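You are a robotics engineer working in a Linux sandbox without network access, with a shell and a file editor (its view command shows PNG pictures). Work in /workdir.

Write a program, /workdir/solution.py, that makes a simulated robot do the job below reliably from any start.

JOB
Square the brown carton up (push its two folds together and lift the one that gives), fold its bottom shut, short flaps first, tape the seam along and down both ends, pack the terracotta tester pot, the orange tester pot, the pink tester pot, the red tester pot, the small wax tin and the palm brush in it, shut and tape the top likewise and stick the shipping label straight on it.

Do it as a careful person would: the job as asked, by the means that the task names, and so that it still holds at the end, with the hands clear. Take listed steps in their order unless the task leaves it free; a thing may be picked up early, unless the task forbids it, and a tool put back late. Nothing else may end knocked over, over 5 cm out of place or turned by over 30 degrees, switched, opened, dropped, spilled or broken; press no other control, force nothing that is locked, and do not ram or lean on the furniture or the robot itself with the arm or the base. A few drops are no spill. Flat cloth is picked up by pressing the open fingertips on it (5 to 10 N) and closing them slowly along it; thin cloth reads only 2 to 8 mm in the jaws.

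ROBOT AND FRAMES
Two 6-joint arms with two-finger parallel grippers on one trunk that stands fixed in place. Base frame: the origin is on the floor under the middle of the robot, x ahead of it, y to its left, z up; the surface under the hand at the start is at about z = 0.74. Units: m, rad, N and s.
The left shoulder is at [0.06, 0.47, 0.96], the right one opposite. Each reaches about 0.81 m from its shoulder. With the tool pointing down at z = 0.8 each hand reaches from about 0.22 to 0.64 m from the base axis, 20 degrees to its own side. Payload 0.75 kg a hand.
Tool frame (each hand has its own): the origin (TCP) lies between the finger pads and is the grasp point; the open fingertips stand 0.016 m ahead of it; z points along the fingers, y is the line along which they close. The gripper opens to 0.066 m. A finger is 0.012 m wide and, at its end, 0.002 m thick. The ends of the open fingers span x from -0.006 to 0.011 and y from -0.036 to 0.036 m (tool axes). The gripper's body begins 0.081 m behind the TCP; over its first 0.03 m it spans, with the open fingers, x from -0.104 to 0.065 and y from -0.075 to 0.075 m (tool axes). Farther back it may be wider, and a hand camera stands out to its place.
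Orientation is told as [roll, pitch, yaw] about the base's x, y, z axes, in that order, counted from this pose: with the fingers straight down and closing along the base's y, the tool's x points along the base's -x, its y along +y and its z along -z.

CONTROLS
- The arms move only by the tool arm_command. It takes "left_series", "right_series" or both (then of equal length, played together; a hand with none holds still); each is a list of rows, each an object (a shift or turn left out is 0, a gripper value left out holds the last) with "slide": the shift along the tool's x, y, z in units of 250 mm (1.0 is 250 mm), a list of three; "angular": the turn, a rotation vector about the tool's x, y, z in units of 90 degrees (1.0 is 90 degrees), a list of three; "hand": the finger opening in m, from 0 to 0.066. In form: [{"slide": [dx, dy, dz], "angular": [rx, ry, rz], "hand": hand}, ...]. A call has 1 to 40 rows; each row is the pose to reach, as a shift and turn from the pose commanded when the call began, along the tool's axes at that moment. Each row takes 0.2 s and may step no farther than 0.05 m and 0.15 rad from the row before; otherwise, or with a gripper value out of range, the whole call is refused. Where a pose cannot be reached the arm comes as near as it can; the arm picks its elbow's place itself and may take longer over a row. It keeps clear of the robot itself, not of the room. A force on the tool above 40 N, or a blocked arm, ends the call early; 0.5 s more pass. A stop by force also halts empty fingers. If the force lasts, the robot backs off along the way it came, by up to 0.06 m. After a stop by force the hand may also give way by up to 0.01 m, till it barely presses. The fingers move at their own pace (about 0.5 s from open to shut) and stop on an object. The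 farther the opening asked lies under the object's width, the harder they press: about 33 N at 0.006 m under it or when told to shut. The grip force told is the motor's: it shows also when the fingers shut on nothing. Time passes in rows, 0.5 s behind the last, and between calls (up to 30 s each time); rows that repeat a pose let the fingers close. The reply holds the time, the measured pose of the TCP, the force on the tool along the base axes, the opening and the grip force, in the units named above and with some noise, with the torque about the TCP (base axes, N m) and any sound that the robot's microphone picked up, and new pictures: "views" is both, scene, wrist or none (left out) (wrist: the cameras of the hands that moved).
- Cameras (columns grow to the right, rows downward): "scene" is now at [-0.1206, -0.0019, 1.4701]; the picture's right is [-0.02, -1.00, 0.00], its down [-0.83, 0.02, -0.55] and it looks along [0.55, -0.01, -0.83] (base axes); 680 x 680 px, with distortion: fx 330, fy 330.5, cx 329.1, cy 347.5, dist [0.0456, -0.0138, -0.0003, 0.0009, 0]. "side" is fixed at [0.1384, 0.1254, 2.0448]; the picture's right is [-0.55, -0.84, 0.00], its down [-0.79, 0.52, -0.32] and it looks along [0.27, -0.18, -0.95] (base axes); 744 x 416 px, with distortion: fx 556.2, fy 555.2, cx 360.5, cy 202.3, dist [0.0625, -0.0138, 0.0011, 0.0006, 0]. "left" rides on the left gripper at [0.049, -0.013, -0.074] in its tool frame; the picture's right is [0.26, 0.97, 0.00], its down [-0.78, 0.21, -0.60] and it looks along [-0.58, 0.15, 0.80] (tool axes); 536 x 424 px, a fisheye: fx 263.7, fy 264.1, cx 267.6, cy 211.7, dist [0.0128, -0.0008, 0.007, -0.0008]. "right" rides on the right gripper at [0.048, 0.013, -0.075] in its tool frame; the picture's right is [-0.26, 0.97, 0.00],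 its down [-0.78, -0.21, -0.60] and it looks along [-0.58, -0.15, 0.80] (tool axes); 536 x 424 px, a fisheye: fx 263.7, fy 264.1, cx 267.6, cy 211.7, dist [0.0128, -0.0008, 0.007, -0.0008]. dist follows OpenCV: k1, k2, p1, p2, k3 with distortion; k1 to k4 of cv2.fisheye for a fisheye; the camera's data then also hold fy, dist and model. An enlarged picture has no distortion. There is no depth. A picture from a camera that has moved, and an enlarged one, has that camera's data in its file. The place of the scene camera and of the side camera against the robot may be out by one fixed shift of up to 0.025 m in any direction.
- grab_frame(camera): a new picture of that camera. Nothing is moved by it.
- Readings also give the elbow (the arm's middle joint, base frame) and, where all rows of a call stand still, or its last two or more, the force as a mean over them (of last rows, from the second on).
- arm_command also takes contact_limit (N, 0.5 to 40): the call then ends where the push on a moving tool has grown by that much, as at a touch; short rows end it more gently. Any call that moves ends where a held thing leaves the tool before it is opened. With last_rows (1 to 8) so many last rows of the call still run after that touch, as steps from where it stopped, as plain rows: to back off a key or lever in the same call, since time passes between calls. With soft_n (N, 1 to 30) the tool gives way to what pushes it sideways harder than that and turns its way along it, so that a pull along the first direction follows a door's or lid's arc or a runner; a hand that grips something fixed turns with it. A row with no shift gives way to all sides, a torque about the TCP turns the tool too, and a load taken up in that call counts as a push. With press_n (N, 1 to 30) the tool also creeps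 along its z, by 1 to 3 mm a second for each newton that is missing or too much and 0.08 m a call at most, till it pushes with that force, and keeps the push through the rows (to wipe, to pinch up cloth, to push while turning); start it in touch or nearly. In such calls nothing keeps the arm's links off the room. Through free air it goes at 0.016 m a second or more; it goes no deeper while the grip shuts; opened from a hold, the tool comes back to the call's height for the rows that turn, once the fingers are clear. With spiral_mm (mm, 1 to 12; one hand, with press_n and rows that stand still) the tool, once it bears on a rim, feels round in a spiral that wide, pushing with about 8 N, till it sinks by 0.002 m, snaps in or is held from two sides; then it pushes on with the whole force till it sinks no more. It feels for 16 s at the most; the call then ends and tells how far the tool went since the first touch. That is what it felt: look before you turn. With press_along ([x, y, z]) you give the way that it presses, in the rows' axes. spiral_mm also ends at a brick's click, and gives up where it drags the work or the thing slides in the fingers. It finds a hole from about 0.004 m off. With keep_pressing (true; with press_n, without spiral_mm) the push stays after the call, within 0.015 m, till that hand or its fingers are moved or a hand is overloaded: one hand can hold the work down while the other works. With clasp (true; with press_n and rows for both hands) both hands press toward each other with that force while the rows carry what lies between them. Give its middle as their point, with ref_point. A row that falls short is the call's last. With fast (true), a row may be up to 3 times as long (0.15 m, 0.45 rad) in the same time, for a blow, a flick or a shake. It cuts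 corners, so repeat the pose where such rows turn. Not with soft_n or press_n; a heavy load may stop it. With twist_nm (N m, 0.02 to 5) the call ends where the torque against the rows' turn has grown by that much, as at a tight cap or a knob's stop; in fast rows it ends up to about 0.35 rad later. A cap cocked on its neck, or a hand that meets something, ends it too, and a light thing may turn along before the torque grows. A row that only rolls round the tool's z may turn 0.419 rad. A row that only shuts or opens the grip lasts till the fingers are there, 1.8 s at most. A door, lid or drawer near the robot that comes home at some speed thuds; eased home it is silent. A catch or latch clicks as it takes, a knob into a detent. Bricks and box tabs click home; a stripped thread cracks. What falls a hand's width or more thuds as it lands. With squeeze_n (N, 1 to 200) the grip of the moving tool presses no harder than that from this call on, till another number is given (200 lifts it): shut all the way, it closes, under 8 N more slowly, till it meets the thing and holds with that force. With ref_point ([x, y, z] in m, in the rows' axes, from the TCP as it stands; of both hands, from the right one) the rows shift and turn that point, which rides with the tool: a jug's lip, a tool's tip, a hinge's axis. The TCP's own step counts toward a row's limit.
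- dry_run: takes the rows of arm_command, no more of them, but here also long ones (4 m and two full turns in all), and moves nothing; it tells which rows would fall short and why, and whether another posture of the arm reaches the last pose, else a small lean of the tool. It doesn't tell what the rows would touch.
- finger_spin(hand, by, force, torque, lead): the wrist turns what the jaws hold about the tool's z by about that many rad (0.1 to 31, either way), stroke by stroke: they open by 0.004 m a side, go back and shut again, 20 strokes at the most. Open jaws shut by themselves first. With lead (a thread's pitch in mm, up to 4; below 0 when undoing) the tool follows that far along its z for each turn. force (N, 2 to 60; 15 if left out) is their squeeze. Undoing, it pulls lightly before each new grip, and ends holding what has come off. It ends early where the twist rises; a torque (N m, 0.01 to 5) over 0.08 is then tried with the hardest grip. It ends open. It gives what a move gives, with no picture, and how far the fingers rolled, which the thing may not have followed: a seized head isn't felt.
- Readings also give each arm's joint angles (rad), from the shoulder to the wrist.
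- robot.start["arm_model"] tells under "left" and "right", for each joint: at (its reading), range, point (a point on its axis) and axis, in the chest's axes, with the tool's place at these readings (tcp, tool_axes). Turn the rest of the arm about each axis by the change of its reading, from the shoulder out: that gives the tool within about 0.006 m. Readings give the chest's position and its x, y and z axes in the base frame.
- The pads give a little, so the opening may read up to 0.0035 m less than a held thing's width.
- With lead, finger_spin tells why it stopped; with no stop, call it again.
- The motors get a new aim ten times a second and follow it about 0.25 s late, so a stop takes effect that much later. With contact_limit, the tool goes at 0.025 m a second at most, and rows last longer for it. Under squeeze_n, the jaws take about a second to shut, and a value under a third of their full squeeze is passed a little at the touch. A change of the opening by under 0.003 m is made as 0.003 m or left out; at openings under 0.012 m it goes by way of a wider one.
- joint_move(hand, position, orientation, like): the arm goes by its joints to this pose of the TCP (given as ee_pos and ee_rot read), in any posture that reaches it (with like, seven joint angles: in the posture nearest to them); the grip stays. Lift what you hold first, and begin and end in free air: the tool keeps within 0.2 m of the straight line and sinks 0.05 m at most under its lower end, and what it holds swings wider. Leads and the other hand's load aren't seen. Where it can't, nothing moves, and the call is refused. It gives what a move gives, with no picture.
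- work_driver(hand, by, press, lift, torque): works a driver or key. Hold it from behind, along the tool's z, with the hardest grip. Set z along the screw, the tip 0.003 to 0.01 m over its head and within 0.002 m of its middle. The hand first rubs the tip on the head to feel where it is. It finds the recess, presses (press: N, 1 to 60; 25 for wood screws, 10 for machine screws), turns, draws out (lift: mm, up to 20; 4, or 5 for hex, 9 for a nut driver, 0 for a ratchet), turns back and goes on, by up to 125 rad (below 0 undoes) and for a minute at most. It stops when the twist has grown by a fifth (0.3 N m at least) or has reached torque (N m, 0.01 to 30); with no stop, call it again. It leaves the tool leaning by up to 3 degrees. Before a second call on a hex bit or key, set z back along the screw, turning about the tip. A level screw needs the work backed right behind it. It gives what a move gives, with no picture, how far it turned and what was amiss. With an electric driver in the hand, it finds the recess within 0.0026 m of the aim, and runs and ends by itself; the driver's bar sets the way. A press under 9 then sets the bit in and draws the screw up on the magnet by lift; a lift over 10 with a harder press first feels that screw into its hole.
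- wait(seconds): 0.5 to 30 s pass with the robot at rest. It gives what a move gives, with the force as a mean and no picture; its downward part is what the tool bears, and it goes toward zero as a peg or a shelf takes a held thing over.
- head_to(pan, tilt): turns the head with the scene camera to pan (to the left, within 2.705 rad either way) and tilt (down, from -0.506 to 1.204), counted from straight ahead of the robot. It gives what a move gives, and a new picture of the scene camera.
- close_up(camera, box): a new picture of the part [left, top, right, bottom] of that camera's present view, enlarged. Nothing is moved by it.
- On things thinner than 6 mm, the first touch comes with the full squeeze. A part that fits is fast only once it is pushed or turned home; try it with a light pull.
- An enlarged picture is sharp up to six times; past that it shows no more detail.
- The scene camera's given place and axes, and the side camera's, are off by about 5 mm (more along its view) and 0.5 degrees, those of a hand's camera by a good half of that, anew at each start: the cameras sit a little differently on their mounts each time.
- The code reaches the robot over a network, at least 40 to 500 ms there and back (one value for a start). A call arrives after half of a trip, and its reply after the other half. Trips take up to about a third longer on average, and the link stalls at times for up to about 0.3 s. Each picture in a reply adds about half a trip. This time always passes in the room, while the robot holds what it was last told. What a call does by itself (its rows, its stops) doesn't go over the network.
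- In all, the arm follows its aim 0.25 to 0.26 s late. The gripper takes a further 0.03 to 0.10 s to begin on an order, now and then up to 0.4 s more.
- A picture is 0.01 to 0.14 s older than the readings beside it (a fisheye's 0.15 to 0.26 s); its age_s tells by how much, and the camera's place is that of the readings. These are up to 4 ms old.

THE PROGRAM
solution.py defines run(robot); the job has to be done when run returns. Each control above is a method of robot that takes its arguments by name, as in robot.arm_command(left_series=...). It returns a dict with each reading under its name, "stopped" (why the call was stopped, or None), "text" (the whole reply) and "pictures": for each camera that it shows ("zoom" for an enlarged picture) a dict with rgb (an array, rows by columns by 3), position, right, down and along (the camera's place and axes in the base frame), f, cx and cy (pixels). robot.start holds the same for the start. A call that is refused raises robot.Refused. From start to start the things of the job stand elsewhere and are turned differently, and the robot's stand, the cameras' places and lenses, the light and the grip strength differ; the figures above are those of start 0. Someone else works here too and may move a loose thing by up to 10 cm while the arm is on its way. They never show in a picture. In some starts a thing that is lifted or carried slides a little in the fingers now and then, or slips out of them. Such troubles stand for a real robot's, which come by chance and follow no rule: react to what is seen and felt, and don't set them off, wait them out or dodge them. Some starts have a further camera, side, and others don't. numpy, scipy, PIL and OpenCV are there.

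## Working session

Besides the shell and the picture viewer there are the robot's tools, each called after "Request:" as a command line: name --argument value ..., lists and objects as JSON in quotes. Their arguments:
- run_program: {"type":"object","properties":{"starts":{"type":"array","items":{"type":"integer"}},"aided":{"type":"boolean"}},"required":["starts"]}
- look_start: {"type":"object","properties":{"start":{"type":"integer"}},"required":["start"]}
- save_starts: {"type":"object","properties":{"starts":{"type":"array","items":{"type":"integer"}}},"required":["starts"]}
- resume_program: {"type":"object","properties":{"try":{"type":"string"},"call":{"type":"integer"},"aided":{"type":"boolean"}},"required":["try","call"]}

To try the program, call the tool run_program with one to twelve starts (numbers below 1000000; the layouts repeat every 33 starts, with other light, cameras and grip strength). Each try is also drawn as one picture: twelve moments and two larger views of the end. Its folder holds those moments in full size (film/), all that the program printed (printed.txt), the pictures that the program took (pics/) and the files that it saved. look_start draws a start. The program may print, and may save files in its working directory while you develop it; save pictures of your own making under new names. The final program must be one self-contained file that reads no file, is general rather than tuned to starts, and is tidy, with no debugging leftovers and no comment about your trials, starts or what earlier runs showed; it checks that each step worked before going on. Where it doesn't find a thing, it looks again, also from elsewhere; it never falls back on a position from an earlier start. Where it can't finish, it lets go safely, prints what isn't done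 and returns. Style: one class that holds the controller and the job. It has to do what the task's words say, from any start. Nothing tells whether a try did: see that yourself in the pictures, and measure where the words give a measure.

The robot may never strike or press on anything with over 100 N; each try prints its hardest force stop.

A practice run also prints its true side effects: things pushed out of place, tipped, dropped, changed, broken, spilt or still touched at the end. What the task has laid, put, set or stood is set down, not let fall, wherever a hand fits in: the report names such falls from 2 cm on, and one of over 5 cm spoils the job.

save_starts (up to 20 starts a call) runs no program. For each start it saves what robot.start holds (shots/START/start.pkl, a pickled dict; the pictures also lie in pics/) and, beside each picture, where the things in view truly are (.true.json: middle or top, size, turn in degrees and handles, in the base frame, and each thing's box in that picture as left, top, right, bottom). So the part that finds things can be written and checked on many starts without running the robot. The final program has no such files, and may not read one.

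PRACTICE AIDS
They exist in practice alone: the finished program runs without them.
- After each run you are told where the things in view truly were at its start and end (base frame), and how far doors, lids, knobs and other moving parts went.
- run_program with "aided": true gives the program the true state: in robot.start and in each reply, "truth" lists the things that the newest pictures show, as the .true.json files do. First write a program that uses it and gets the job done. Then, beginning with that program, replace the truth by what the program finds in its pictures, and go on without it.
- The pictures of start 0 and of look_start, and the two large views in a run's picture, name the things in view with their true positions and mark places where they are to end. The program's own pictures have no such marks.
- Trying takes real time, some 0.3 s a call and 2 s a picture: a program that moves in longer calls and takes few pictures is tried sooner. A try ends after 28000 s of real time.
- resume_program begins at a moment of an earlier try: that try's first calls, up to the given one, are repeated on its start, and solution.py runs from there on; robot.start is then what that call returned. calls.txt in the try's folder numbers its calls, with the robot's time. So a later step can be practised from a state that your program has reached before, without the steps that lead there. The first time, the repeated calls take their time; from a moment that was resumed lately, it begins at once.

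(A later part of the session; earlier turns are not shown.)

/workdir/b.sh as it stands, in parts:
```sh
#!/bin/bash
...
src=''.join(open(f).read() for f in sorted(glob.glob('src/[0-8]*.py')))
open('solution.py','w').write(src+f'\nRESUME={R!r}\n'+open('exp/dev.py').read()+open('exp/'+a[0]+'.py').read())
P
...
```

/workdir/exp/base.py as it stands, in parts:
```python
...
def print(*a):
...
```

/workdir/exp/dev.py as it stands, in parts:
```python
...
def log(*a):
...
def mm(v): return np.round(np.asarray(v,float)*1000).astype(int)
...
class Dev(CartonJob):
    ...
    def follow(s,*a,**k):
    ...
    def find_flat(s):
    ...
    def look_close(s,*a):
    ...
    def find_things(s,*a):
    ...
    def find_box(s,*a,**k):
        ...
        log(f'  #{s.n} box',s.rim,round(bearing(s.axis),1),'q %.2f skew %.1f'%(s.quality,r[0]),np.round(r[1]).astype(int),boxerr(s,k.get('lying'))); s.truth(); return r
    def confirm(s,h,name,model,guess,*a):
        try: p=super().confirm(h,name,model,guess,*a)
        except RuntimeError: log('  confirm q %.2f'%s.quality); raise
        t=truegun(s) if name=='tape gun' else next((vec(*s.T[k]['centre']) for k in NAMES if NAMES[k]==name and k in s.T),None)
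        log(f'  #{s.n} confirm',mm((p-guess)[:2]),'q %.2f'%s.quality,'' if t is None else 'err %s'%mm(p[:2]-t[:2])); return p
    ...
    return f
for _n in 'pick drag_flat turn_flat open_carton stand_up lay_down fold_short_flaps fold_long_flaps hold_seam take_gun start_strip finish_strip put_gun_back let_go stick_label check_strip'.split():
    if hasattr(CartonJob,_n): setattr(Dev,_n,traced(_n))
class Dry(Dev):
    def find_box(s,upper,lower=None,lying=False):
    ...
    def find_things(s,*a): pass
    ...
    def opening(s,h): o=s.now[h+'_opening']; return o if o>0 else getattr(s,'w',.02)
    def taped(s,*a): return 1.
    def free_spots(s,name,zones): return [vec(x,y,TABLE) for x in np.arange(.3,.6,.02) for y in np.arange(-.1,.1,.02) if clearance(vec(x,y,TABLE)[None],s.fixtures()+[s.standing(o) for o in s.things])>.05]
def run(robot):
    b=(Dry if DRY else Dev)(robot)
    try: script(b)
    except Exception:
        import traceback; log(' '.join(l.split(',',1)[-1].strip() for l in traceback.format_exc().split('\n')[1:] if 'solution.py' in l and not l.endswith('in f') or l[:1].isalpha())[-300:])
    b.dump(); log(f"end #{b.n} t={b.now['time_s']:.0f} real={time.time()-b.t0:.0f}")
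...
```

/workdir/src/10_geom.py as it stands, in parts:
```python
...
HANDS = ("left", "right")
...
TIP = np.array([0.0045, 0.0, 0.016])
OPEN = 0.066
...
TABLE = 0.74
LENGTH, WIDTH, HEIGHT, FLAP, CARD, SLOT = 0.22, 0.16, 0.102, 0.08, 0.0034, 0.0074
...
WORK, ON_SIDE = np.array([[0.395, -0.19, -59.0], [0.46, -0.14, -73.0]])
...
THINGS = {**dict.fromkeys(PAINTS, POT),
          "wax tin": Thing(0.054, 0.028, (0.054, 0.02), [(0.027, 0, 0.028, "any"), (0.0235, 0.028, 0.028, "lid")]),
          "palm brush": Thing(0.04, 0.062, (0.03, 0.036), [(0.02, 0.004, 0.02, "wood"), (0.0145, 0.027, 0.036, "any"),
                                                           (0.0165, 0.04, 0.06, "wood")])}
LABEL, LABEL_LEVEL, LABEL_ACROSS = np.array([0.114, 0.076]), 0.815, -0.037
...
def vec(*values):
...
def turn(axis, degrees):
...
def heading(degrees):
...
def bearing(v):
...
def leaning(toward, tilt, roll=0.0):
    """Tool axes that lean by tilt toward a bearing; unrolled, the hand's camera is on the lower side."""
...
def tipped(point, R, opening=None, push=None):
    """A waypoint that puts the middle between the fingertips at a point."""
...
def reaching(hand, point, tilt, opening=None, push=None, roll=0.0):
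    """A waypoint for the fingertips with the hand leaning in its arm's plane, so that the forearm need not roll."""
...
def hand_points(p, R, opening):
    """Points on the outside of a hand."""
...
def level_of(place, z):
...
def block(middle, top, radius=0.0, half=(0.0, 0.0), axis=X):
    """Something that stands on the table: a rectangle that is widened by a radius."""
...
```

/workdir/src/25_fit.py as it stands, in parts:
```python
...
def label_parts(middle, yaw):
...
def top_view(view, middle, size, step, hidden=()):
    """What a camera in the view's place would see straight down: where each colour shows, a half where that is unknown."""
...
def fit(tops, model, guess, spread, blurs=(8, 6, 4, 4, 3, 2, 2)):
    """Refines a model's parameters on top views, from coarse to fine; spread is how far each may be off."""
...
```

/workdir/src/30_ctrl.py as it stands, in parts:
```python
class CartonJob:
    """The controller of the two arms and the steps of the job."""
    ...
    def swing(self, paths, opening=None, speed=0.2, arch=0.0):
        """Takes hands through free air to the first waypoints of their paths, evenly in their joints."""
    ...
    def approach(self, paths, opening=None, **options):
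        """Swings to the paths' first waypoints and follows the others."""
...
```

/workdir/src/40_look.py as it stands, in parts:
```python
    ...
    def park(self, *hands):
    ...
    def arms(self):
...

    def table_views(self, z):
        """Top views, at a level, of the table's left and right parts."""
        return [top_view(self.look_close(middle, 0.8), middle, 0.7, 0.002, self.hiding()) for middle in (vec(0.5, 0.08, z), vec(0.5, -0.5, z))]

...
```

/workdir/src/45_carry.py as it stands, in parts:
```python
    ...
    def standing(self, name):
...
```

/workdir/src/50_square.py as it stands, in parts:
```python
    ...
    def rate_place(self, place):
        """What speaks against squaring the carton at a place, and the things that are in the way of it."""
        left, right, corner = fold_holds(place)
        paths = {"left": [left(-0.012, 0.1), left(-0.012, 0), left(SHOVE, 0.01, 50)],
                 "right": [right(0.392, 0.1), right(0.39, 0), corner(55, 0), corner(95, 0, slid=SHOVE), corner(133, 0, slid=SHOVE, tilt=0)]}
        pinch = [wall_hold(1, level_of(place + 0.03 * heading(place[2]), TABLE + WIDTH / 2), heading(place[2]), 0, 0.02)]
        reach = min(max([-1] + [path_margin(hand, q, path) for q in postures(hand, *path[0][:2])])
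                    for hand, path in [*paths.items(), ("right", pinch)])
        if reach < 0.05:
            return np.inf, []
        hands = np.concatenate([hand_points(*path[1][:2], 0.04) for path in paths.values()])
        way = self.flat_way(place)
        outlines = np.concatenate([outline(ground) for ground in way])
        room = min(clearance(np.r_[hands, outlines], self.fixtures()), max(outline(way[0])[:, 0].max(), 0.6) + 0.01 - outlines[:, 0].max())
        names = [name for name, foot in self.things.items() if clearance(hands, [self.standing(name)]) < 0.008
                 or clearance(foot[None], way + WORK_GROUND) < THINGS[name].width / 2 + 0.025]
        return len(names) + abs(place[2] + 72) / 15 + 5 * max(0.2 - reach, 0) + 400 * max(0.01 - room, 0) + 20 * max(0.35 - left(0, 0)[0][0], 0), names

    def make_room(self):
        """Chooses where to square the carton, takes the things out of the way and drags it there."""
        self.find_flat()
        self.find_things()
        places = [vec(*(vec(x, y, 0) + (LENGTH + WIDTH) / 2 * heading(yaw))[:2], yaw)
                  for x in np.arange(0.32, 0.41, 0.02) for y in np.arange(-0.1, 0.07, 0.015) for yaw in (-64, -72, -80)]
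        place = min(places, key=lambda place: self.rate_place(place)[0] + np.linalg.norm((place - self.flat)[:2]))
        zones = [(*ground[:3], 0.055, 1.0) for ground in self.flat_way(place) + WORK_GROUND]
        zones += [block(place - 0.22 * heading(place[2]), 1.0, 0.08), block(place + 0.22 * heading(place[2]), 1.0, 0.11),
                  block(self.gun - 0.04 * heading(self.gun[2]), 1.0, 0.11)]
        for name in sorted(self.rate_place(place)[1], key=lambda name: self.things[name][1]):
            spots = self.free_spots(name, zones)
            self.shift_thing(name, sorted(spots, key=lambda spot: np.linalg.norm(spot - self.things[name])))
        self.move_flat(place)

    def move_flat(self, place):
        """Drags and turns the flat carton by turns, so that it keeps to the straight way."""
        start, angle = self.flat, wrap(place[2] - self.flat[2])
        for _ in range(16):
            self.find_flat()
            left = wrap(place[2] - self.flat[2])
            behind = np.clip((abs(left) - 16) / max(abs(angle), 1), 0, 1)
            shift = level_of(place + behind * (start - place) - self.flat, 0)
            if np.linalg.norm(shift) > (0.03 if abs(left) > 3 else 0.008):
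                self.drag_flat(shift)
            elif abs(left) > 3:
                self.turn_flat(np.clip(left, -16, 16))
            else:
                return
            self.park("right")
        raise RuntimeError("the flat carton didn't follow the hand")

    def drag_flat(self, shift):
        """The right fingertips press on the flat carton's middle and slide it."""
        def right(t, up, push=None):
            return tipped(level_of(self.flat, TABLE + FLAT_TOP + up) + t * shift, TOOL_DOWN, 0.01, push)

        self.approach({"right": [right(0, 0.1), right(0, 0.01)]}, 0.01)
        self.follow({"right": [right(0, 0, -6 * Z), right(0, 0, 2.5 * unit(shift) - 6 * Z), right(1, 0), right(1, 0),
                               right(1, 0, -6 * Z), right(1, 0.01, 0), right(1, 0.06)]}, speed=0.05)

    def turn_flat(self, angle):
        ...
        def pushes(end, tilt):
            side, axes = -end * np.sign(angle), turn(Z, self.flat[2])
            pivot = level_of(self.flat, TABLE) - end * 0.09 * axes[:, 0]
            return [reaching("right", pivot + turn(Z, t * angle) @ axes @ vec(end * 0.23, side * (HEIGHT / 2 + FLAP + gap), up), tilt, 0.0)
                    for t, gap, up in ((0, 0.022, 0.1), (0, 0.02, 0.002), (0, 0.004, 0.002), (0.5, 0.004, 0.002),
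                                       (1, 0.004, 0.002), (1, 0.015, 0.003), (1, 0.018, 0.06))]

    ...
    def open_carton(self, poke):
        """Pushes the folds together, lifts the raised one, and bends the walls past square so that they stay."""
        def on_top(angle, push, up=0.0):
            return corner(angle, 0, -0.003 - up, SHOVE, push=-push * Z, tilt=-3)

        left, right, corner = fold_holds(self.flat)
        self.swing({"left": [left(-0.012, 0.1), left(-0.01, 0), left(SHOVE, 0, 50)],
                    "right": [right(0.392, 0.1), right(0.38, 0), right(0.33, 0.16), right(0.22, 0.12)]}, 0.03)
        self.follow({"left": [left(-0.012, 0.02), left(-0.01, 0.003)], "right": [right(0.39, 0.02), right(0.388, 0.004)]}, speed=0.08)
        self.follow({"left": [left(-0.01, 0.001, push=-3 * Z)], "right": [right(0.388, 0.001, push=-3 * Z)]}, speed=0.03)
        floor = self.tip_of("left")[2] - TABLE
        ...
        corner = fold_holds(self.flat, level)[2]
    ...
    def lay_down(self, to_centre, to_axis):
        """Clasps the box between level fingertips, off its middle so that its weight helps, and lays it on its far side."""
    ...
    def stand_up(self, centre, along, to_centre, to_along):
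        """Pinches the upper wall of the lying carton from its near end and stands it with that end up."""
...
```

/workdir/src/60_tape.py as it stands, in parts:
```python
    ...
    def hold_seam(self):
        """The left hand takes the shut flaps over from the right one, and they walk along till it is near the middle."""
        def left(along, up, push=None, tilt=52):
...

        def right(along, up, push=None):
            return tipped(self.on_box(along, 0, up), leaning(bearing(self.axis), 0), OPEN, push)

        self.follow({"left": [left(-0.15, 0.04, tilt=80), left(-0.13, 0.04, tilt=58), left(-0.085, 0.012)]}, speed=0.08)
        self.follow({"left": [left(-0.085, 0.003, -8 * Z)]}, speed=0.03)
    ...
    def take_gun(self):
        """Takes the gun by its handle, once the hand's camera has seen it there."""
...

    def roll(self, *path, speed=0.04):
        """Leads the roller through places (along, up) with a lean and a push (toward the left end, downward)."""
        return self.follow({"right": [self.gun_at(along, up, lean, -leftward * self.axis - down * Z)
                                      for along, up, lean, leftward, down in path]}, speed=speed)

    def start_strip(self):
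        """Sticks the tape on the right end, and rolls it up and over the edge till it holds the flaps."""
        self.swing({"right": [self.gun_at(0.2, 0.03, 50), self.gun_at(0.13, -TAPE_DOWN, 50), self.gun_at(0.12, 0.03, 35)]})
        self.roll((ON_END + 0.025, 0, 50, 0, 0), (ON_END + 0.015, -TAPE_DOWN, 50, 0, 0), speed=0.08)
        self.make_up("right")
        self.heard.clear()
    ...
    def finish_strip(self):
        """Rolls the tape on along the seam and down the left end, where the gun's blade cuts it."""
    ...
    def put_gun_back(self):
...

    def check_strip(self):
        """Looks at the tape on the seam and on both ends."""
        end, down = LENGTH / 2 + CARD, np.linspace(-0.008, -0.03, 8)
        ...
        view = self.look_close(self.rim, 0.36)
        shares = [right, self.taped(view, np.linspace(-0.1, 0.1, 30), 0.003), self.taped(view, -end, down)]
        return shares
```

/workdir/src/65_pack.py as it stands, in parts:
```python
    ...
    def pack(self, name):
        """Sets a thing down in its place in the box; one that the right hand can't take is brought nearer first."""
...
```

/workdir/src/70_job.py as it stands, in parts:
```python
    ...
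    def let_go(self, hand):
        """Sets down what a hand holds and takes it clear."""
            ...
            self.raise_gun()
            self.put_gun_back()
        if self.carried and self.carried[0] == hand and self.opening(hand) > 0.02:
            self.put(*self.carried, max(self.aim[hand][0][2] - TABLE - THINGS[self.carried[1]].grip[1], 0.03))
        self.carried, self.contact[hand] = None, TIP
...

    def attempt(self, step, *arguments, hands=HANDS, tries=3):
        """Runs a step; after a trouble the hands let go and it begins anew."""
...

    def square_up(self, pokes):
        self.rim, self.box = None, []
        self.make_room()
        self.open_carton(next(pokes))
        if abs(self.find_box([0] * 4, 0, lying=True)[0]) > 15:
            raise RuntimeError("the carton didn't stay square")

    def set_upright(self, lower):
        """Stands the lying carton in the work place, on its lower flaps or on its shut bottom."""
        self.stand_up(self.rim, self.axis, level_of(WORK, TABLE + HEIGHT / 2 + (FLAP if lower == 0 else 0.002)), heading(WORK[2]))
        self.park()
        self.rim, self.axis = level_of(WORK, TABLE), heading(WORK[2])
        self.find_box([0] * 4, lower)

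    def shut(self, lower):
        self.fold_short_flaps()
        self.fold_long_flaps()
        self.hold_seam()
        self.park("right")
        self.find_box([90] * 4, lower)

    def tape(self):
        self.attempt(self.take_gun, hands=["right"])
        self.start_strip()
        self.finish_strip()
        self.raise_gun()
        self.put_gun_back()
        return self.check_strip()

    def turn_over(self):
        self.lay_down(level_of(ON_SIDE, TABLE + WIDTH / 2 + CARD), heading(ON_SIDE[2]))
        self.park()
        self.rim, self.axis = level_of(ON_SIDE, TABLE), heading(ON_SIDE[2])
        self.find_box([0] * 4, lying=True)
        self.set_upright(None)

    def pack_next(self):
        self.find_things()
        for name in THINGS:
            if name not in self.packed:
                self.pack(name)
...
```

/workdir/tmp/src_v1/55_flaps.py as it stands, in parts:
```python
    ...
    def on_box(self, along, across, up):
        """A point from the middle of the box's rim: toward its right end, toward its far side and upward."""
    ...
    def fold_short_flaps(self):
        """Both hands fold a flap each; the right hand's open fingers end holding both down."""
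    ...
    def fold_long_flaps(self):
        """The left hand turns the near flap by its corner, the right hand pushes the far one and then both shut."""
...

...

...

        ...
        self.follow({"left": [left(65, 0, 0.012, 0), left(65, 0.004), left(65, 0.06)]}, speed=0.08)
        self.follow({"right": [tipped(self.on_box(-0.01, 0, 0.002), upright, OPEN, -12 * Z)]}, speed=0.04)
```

View /workdir/tmp/m.png

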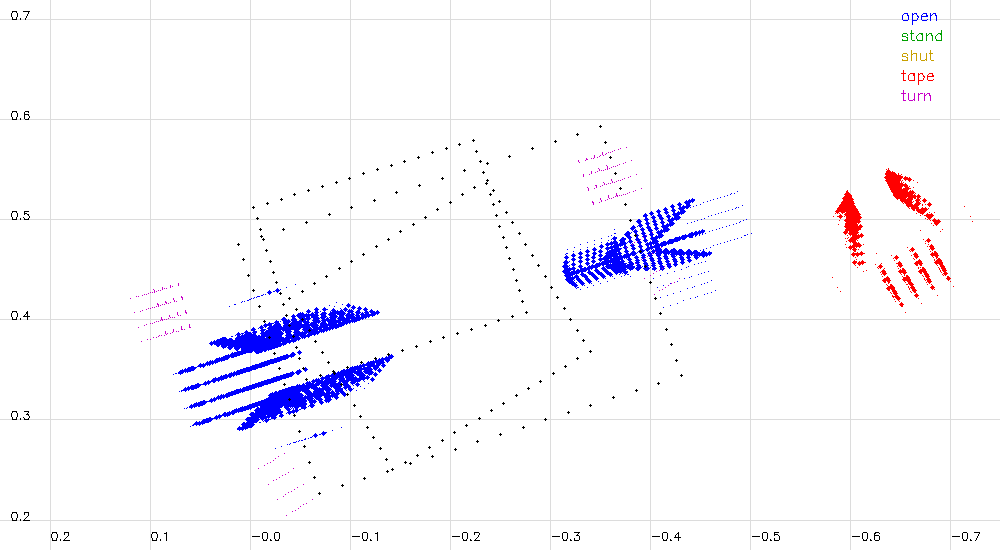

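```bash
cd /workdir; python3 - <<'P'
def sub(f,*pairs):
    s=open(f).read()
    for a,b in zip(pairs[::2],pairs[1::2]):
        assert s.count(a)==1,(f,a,s.count(a)); s=s.replace(a,b)
    open(f,'w').write(s)
open('tools/ed.py','w').write('''def sub(f,*pairs):
    f='/workdir/'+f; s=open(f).read()
    for a,b in zip(pairs[::2],pairs[1::2]):
        assert s.count(a)==1,(f,a,s.count(a)); s=s.replace(a,b)
    open(f,'w').write(s)
def cut(f,a,b,new):
    """replace from the start of a up to the start of b"""
    f='/workdir/'+f; s=open(f).read(); assert s.count(a)==1,(a,s.count(a)); i=s.index(a); j=s.index(b,i+1) if b else len(s)
    open(f,'w').write(s[:i]+new+s[j:])
''')
sub('src/50_square.py',
'''        hands = np.concatenate([hand_points(*path[1][:2], 0.04) for path in paths.values()])''',
'''        lowest = [left(-0.012, 0), left(0.03, 0.009, 30), left(0.06, 0.009, 38), right(0.39, 0)]
        hands = np.concatenate([hand_points(*waypoint[:2], 0.04) for waypoint in lowest])''',
'[self.standing(name)]) < 0.008','[self.standing(name)]) < 0.016',
'block(place - 0.22 * heading(place[2]), 1.0, 0.08)','block(place - 0.235 * heading(place[2]), 1.0, 0.095)',
'''pivot + turn(Z, t * angle) @ axes''','''pivot + turn(Z, t * angle * (1 if end > 0 else 0.55)) @ axes''',
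'''        self.follow({"left": [left(-0.012, 0.02), left(-0.01, 0.003)]''','''        self.check_flat()
        self.follow({"left": [left(-0.012, 0.02), left(-0.01, 0.003)]''',
'''        self.approach({"right": [right(0, 0.1), right(0, 0.01)]}, 0.01)
        self.follow({"right": [right(0, 0, -6 * Z)''','''        self.approach({"right": [right(0, 0.1), right(0, 0.01)]}, 0.01)
        self.follow({"right": [right(0, 0, -6 * Z)''')
sub('src/40_look.py',
'''        self.find_flat()
        if np.abs((self.flat - place) * (1, 1, 0.003)).max() > 0.003:
            raise RuntimeError("the flat carton was moved while it was measured")
''','''        self.check_flat()
''',
'''    def table_views(self, z):''','''    def check_flat(self):
        before = self.flat
        self.find_flat()
        if np.abs((self.flat - before) * (1, 1, 0.003)).max() > 0.004:
            raise RuntimeError("the flat carton was moved")

    def table_views(self, z):''')
sub('src/55_flaps.py',
'''        self.follow({"right": [tipped(self.on_box(-0.01, 0, 0.002), upright, OPEN, -12 * Z)]}, speed=0.04)''',
'''        self.press_seam()

    def over_seam(self, along, up, push=None):
        return tipped(self.on_box(along, 0, up), leaning(bearing(self.axis), 0), OPEN, push)

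    def press_seam(self):
        self.follow({"right": [self.over_seam(-0.01, 0.002, -12 * Z)]}, speed=0.04)''')
sub('src/60_tape.py',
'''        def right(along, up, push=None):
            return tipped(self.on_box(along, 0, up), leaning(bearing(self.axis), 0), OPEN, push)

''','''        right = self.over_seam
''',
'''        shares = [right, self.taped(view, np.linspace(-0.1, 0.1, 30), 0.003), self.taped(view, -end, down)]
        return shares
''','''        return min(right, self.taped(view, np.linspace(-0.1, 0.1, 30), 0.003), self.taped(view, -end, down)) > 0.8
''','''    def check_strip(self):
        """Looks at the tape on the seam and on both ends."""''','''    def strip_whole(self):
        """Looks whether the tape lies on the seam and on both ends."""''')
sub('src/65_pack.py','''        self.park("right")
        self.swing''' if 0 else '''                        speed=0.04)
        self.park("right")''','''                        speed=0.04)
        self.park("right")

    def check_label(self):
        middle = self.on_box(0, LABEL_ACROSS, 0.002)
        top = top_view(self.look_close(middle, 0.3), middle, 0.26, 0.001, self.arms())
        place, quality = fit([top], lambda x: label_parts(level_of(x, middle[2]), x[2]), vec(*middle[:2], bearing(self.axis)), (0.02, 0.02, 10))
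        self.quality = (quality, place[2] - bearing(self.axis), level_of(place - middle, 0) @ turn(Z, bearing(self.axis)))
        if quality < 0.7 or abs(place[2] - bearing(self.axis)) > 6:
            raise RuntimeError("the label doesn't lie straight on the box")''')
from tools.ed import cut
cut('src/70_job.py','    def square_up(self, pokes):',None,'''    def square_up(self, pokes):
        self.rim, self.box = None, []
        self.make_room()
        self.open_carton(next(pokes))
        if abs(self.find_box([0] * 4, 0, lying=True)[0]) > 15:
            raise RuntimeError("the carton didn't stay square")

    def set_upright(self, lower):
        """Stands the lying carton in the work place, on its lower flaps or on its shut bottom."""
        self.stand_up(self.rim, self.axis, level_of(WORK, TABLE + HEIGHT / 2 + (FLAP if lower == 0 else 0.002)), heading(WORK[2]))
        self.park()
        self.rim, self.axis = level_of(WORK, TABLE), heading(WORK[2])
        self.find_box([0] * 4, lower)

    def shut(self, lower):
        self.fold_short_flaps()
        self.fold_long_flaps()
        self.hold_seam()
        self.park("right")
        self.find_box([90] * 4, lower)

    def begin_taping(self):
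        self.take_gun()
        self.start_strip()

    def tape(self, lower):
        """Lays a strip over the held seam, and another one where that isn't whole."""
        for again in range(3):
            if again:
                self.swing({"left": [reaching("left", self.on_box(-0.2, 0, 0.08), 70)], "right": [self.over_seam(-0.01, 0.09)]}, OPEN)
                self.press_seam()
                self.hold_seam()
                self.park("right")
                self.find_box([90] * 4, lower)
            self.attempt(self.begin_taping, hands=["right"], tries=4)
            try:
                self.finish_strip()
            except RuntimeError as trouble:
                print(trouble)
                self.let_go("left")
            self.let_go("right")
            if self.strip_whole():
                return
        raise RuntimeError("the tape doesn't lie as it should")

    def turn_over(self):
        self.lay_down(level_of(ON_SIDE, TABLE + WIDTH / 2 + CARD), heading(ON_SIDE[2]))
        self.park()
        self.rim, self.axis = level_of(ON_SIDE, TABLE), heading(ON_SIDE[2])
        self.find_box([0] * 4, lying=True)
        self.set_upright(None)

    def pack_things(self):
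        self.find_things()
        for name in THINGS:
            if name not in self.packed:
                self.pack(name)
        self.park()

    def steps(self):
        return {"finding the carton, the tape gun and the label": [self.take_hold, lambda: self.attempt(self.look_round)],
                "squaring the carton up": [lambda: self.attempt(self.square_up, itertools.cycle((0.009, 0.0075, 0.0105)), tries=6)],
                "folding the bottom shut": [lambda: self.set_upright(0), lambda: self.shut(0)],
                "taping the bottom": [lambda: self.tape(0)],
                "packing": [self.turn_over, lambda: self.attempt(self.pack_things, tries=8)],
                "shutting the top": [lambda: self.shut(None)],
                "taping the top": [lambda: self.tape(None)],
                "labelling": [lambda: self.attempt(self.stick_label), self.check_label]}

    def work(self):
        steps = self.steps()
        try:
            for name in list(steps):
                for part in steps[name]:
                    part()
                del steps[name]
            print("The carton is packed, taped and labelled.")
        except (RuntimeError, self.robot.Refused) as trouble:
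            print(f"Stopped, as {trouble}. Not done: {'; '.join(steps)}.")
            for hand in HANDS:
                with contextlib.suppress(RuntimeError, self.robot.Refused):
                    self.let_go(hand)
''')
sub('src/70_job.py','''            self.put_gun_back()
        if self.carried''','''            self.put_gun_back()
            return self.park(hand)
        if self.carried''')
sub('exp/dev.py',"stick_label check_strip'","stick_label'",
"    def confirm(s,h,name,model,guess,*a):\n        try","""    def taped(s,*a):
        r=super().taped(*a); r==1 or log('  taped',round(r,2),a[1] if np.ndim(a[1])==0 else 'top'); return r
    def check_label(s):
        try: super().check_label()
        finally: q=s.quality; t=s.T.get('shipping label'); log('  label q %.2f yaw %.1f'%q[:2],mm(q[2][:2]),t and (t['yaw'],t.get('tilt'),t['centre']),round(bearing(s.axis),1))
    def confirm(s,h,name,model,guess,*a):
        try""","    def taped(s,*a): return 1.","    def taped(s,*a): return 1.\n    def check_label(s): pass")
P
cat > exp/full.py <<'P'
def script(b):
    b.work()
P
cat > exp/e63.py <<'P'
def script(b):
    b.tip_of=lambda h: b.aim[h][0]+b.aim[h][1]@TIP
    b.open_carton(.009); b.find_box([0]*4,0,lying=True)
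    S=list(b.steps().values())[2:]
    k=[0]
    def whole(): k[0]+=1; CartonJob.strip_whole(b); return k[0]%2==0
    b.strip_whole=whole; Dev.SKIP+=('strip_whole',)
    for s in S:
        for p in s: p()
P
./b.sh e63 88_1 159 | tail -12; ./b.sh full
```

```text
runs/088_start1 159
DRY #197: hands 23 mm apart [('left', [0, 20, 16]), ('right', [-3, 37, 9])]
DRY #198: hands 24 mm apart [('left', [0, 22, 16]), ('right', [-3, 52, -36])]
DRY #241: hands 27 mm apart [('left', [-113, -21, -109]), ('right', [22, -74, -81])]
DRY #286: hands 29 mm apart [('left', [-12, 25, -14]), ('right', [64, 27, -68])]
DRY #318: hands 27 mm apart [('left', [-113, -21, -109]), ('right', [22, -74, -81])]
DRY #615: hands 21 mm apart [('left', [0, 22, 16]), ('right', [-9, 42, -6])]
DRY #616: hands 24 mm apart [('left', [0, 22, 16]), ('right', [2, 50, -29])]
DRY #658: hands 24 mm apart [('left', [-113, -21, -109]), ('right', [22, -74, -81])]
DRY #703: hands 29 mm apart [('left', [-15, 25, -21]), ('right', [64, 27, -68])]
DRY #734: hands 24 mm apart [('left', [-113, -21, -109]), ('right', [22, -74, -81])]
DRY t=1367 ok
```

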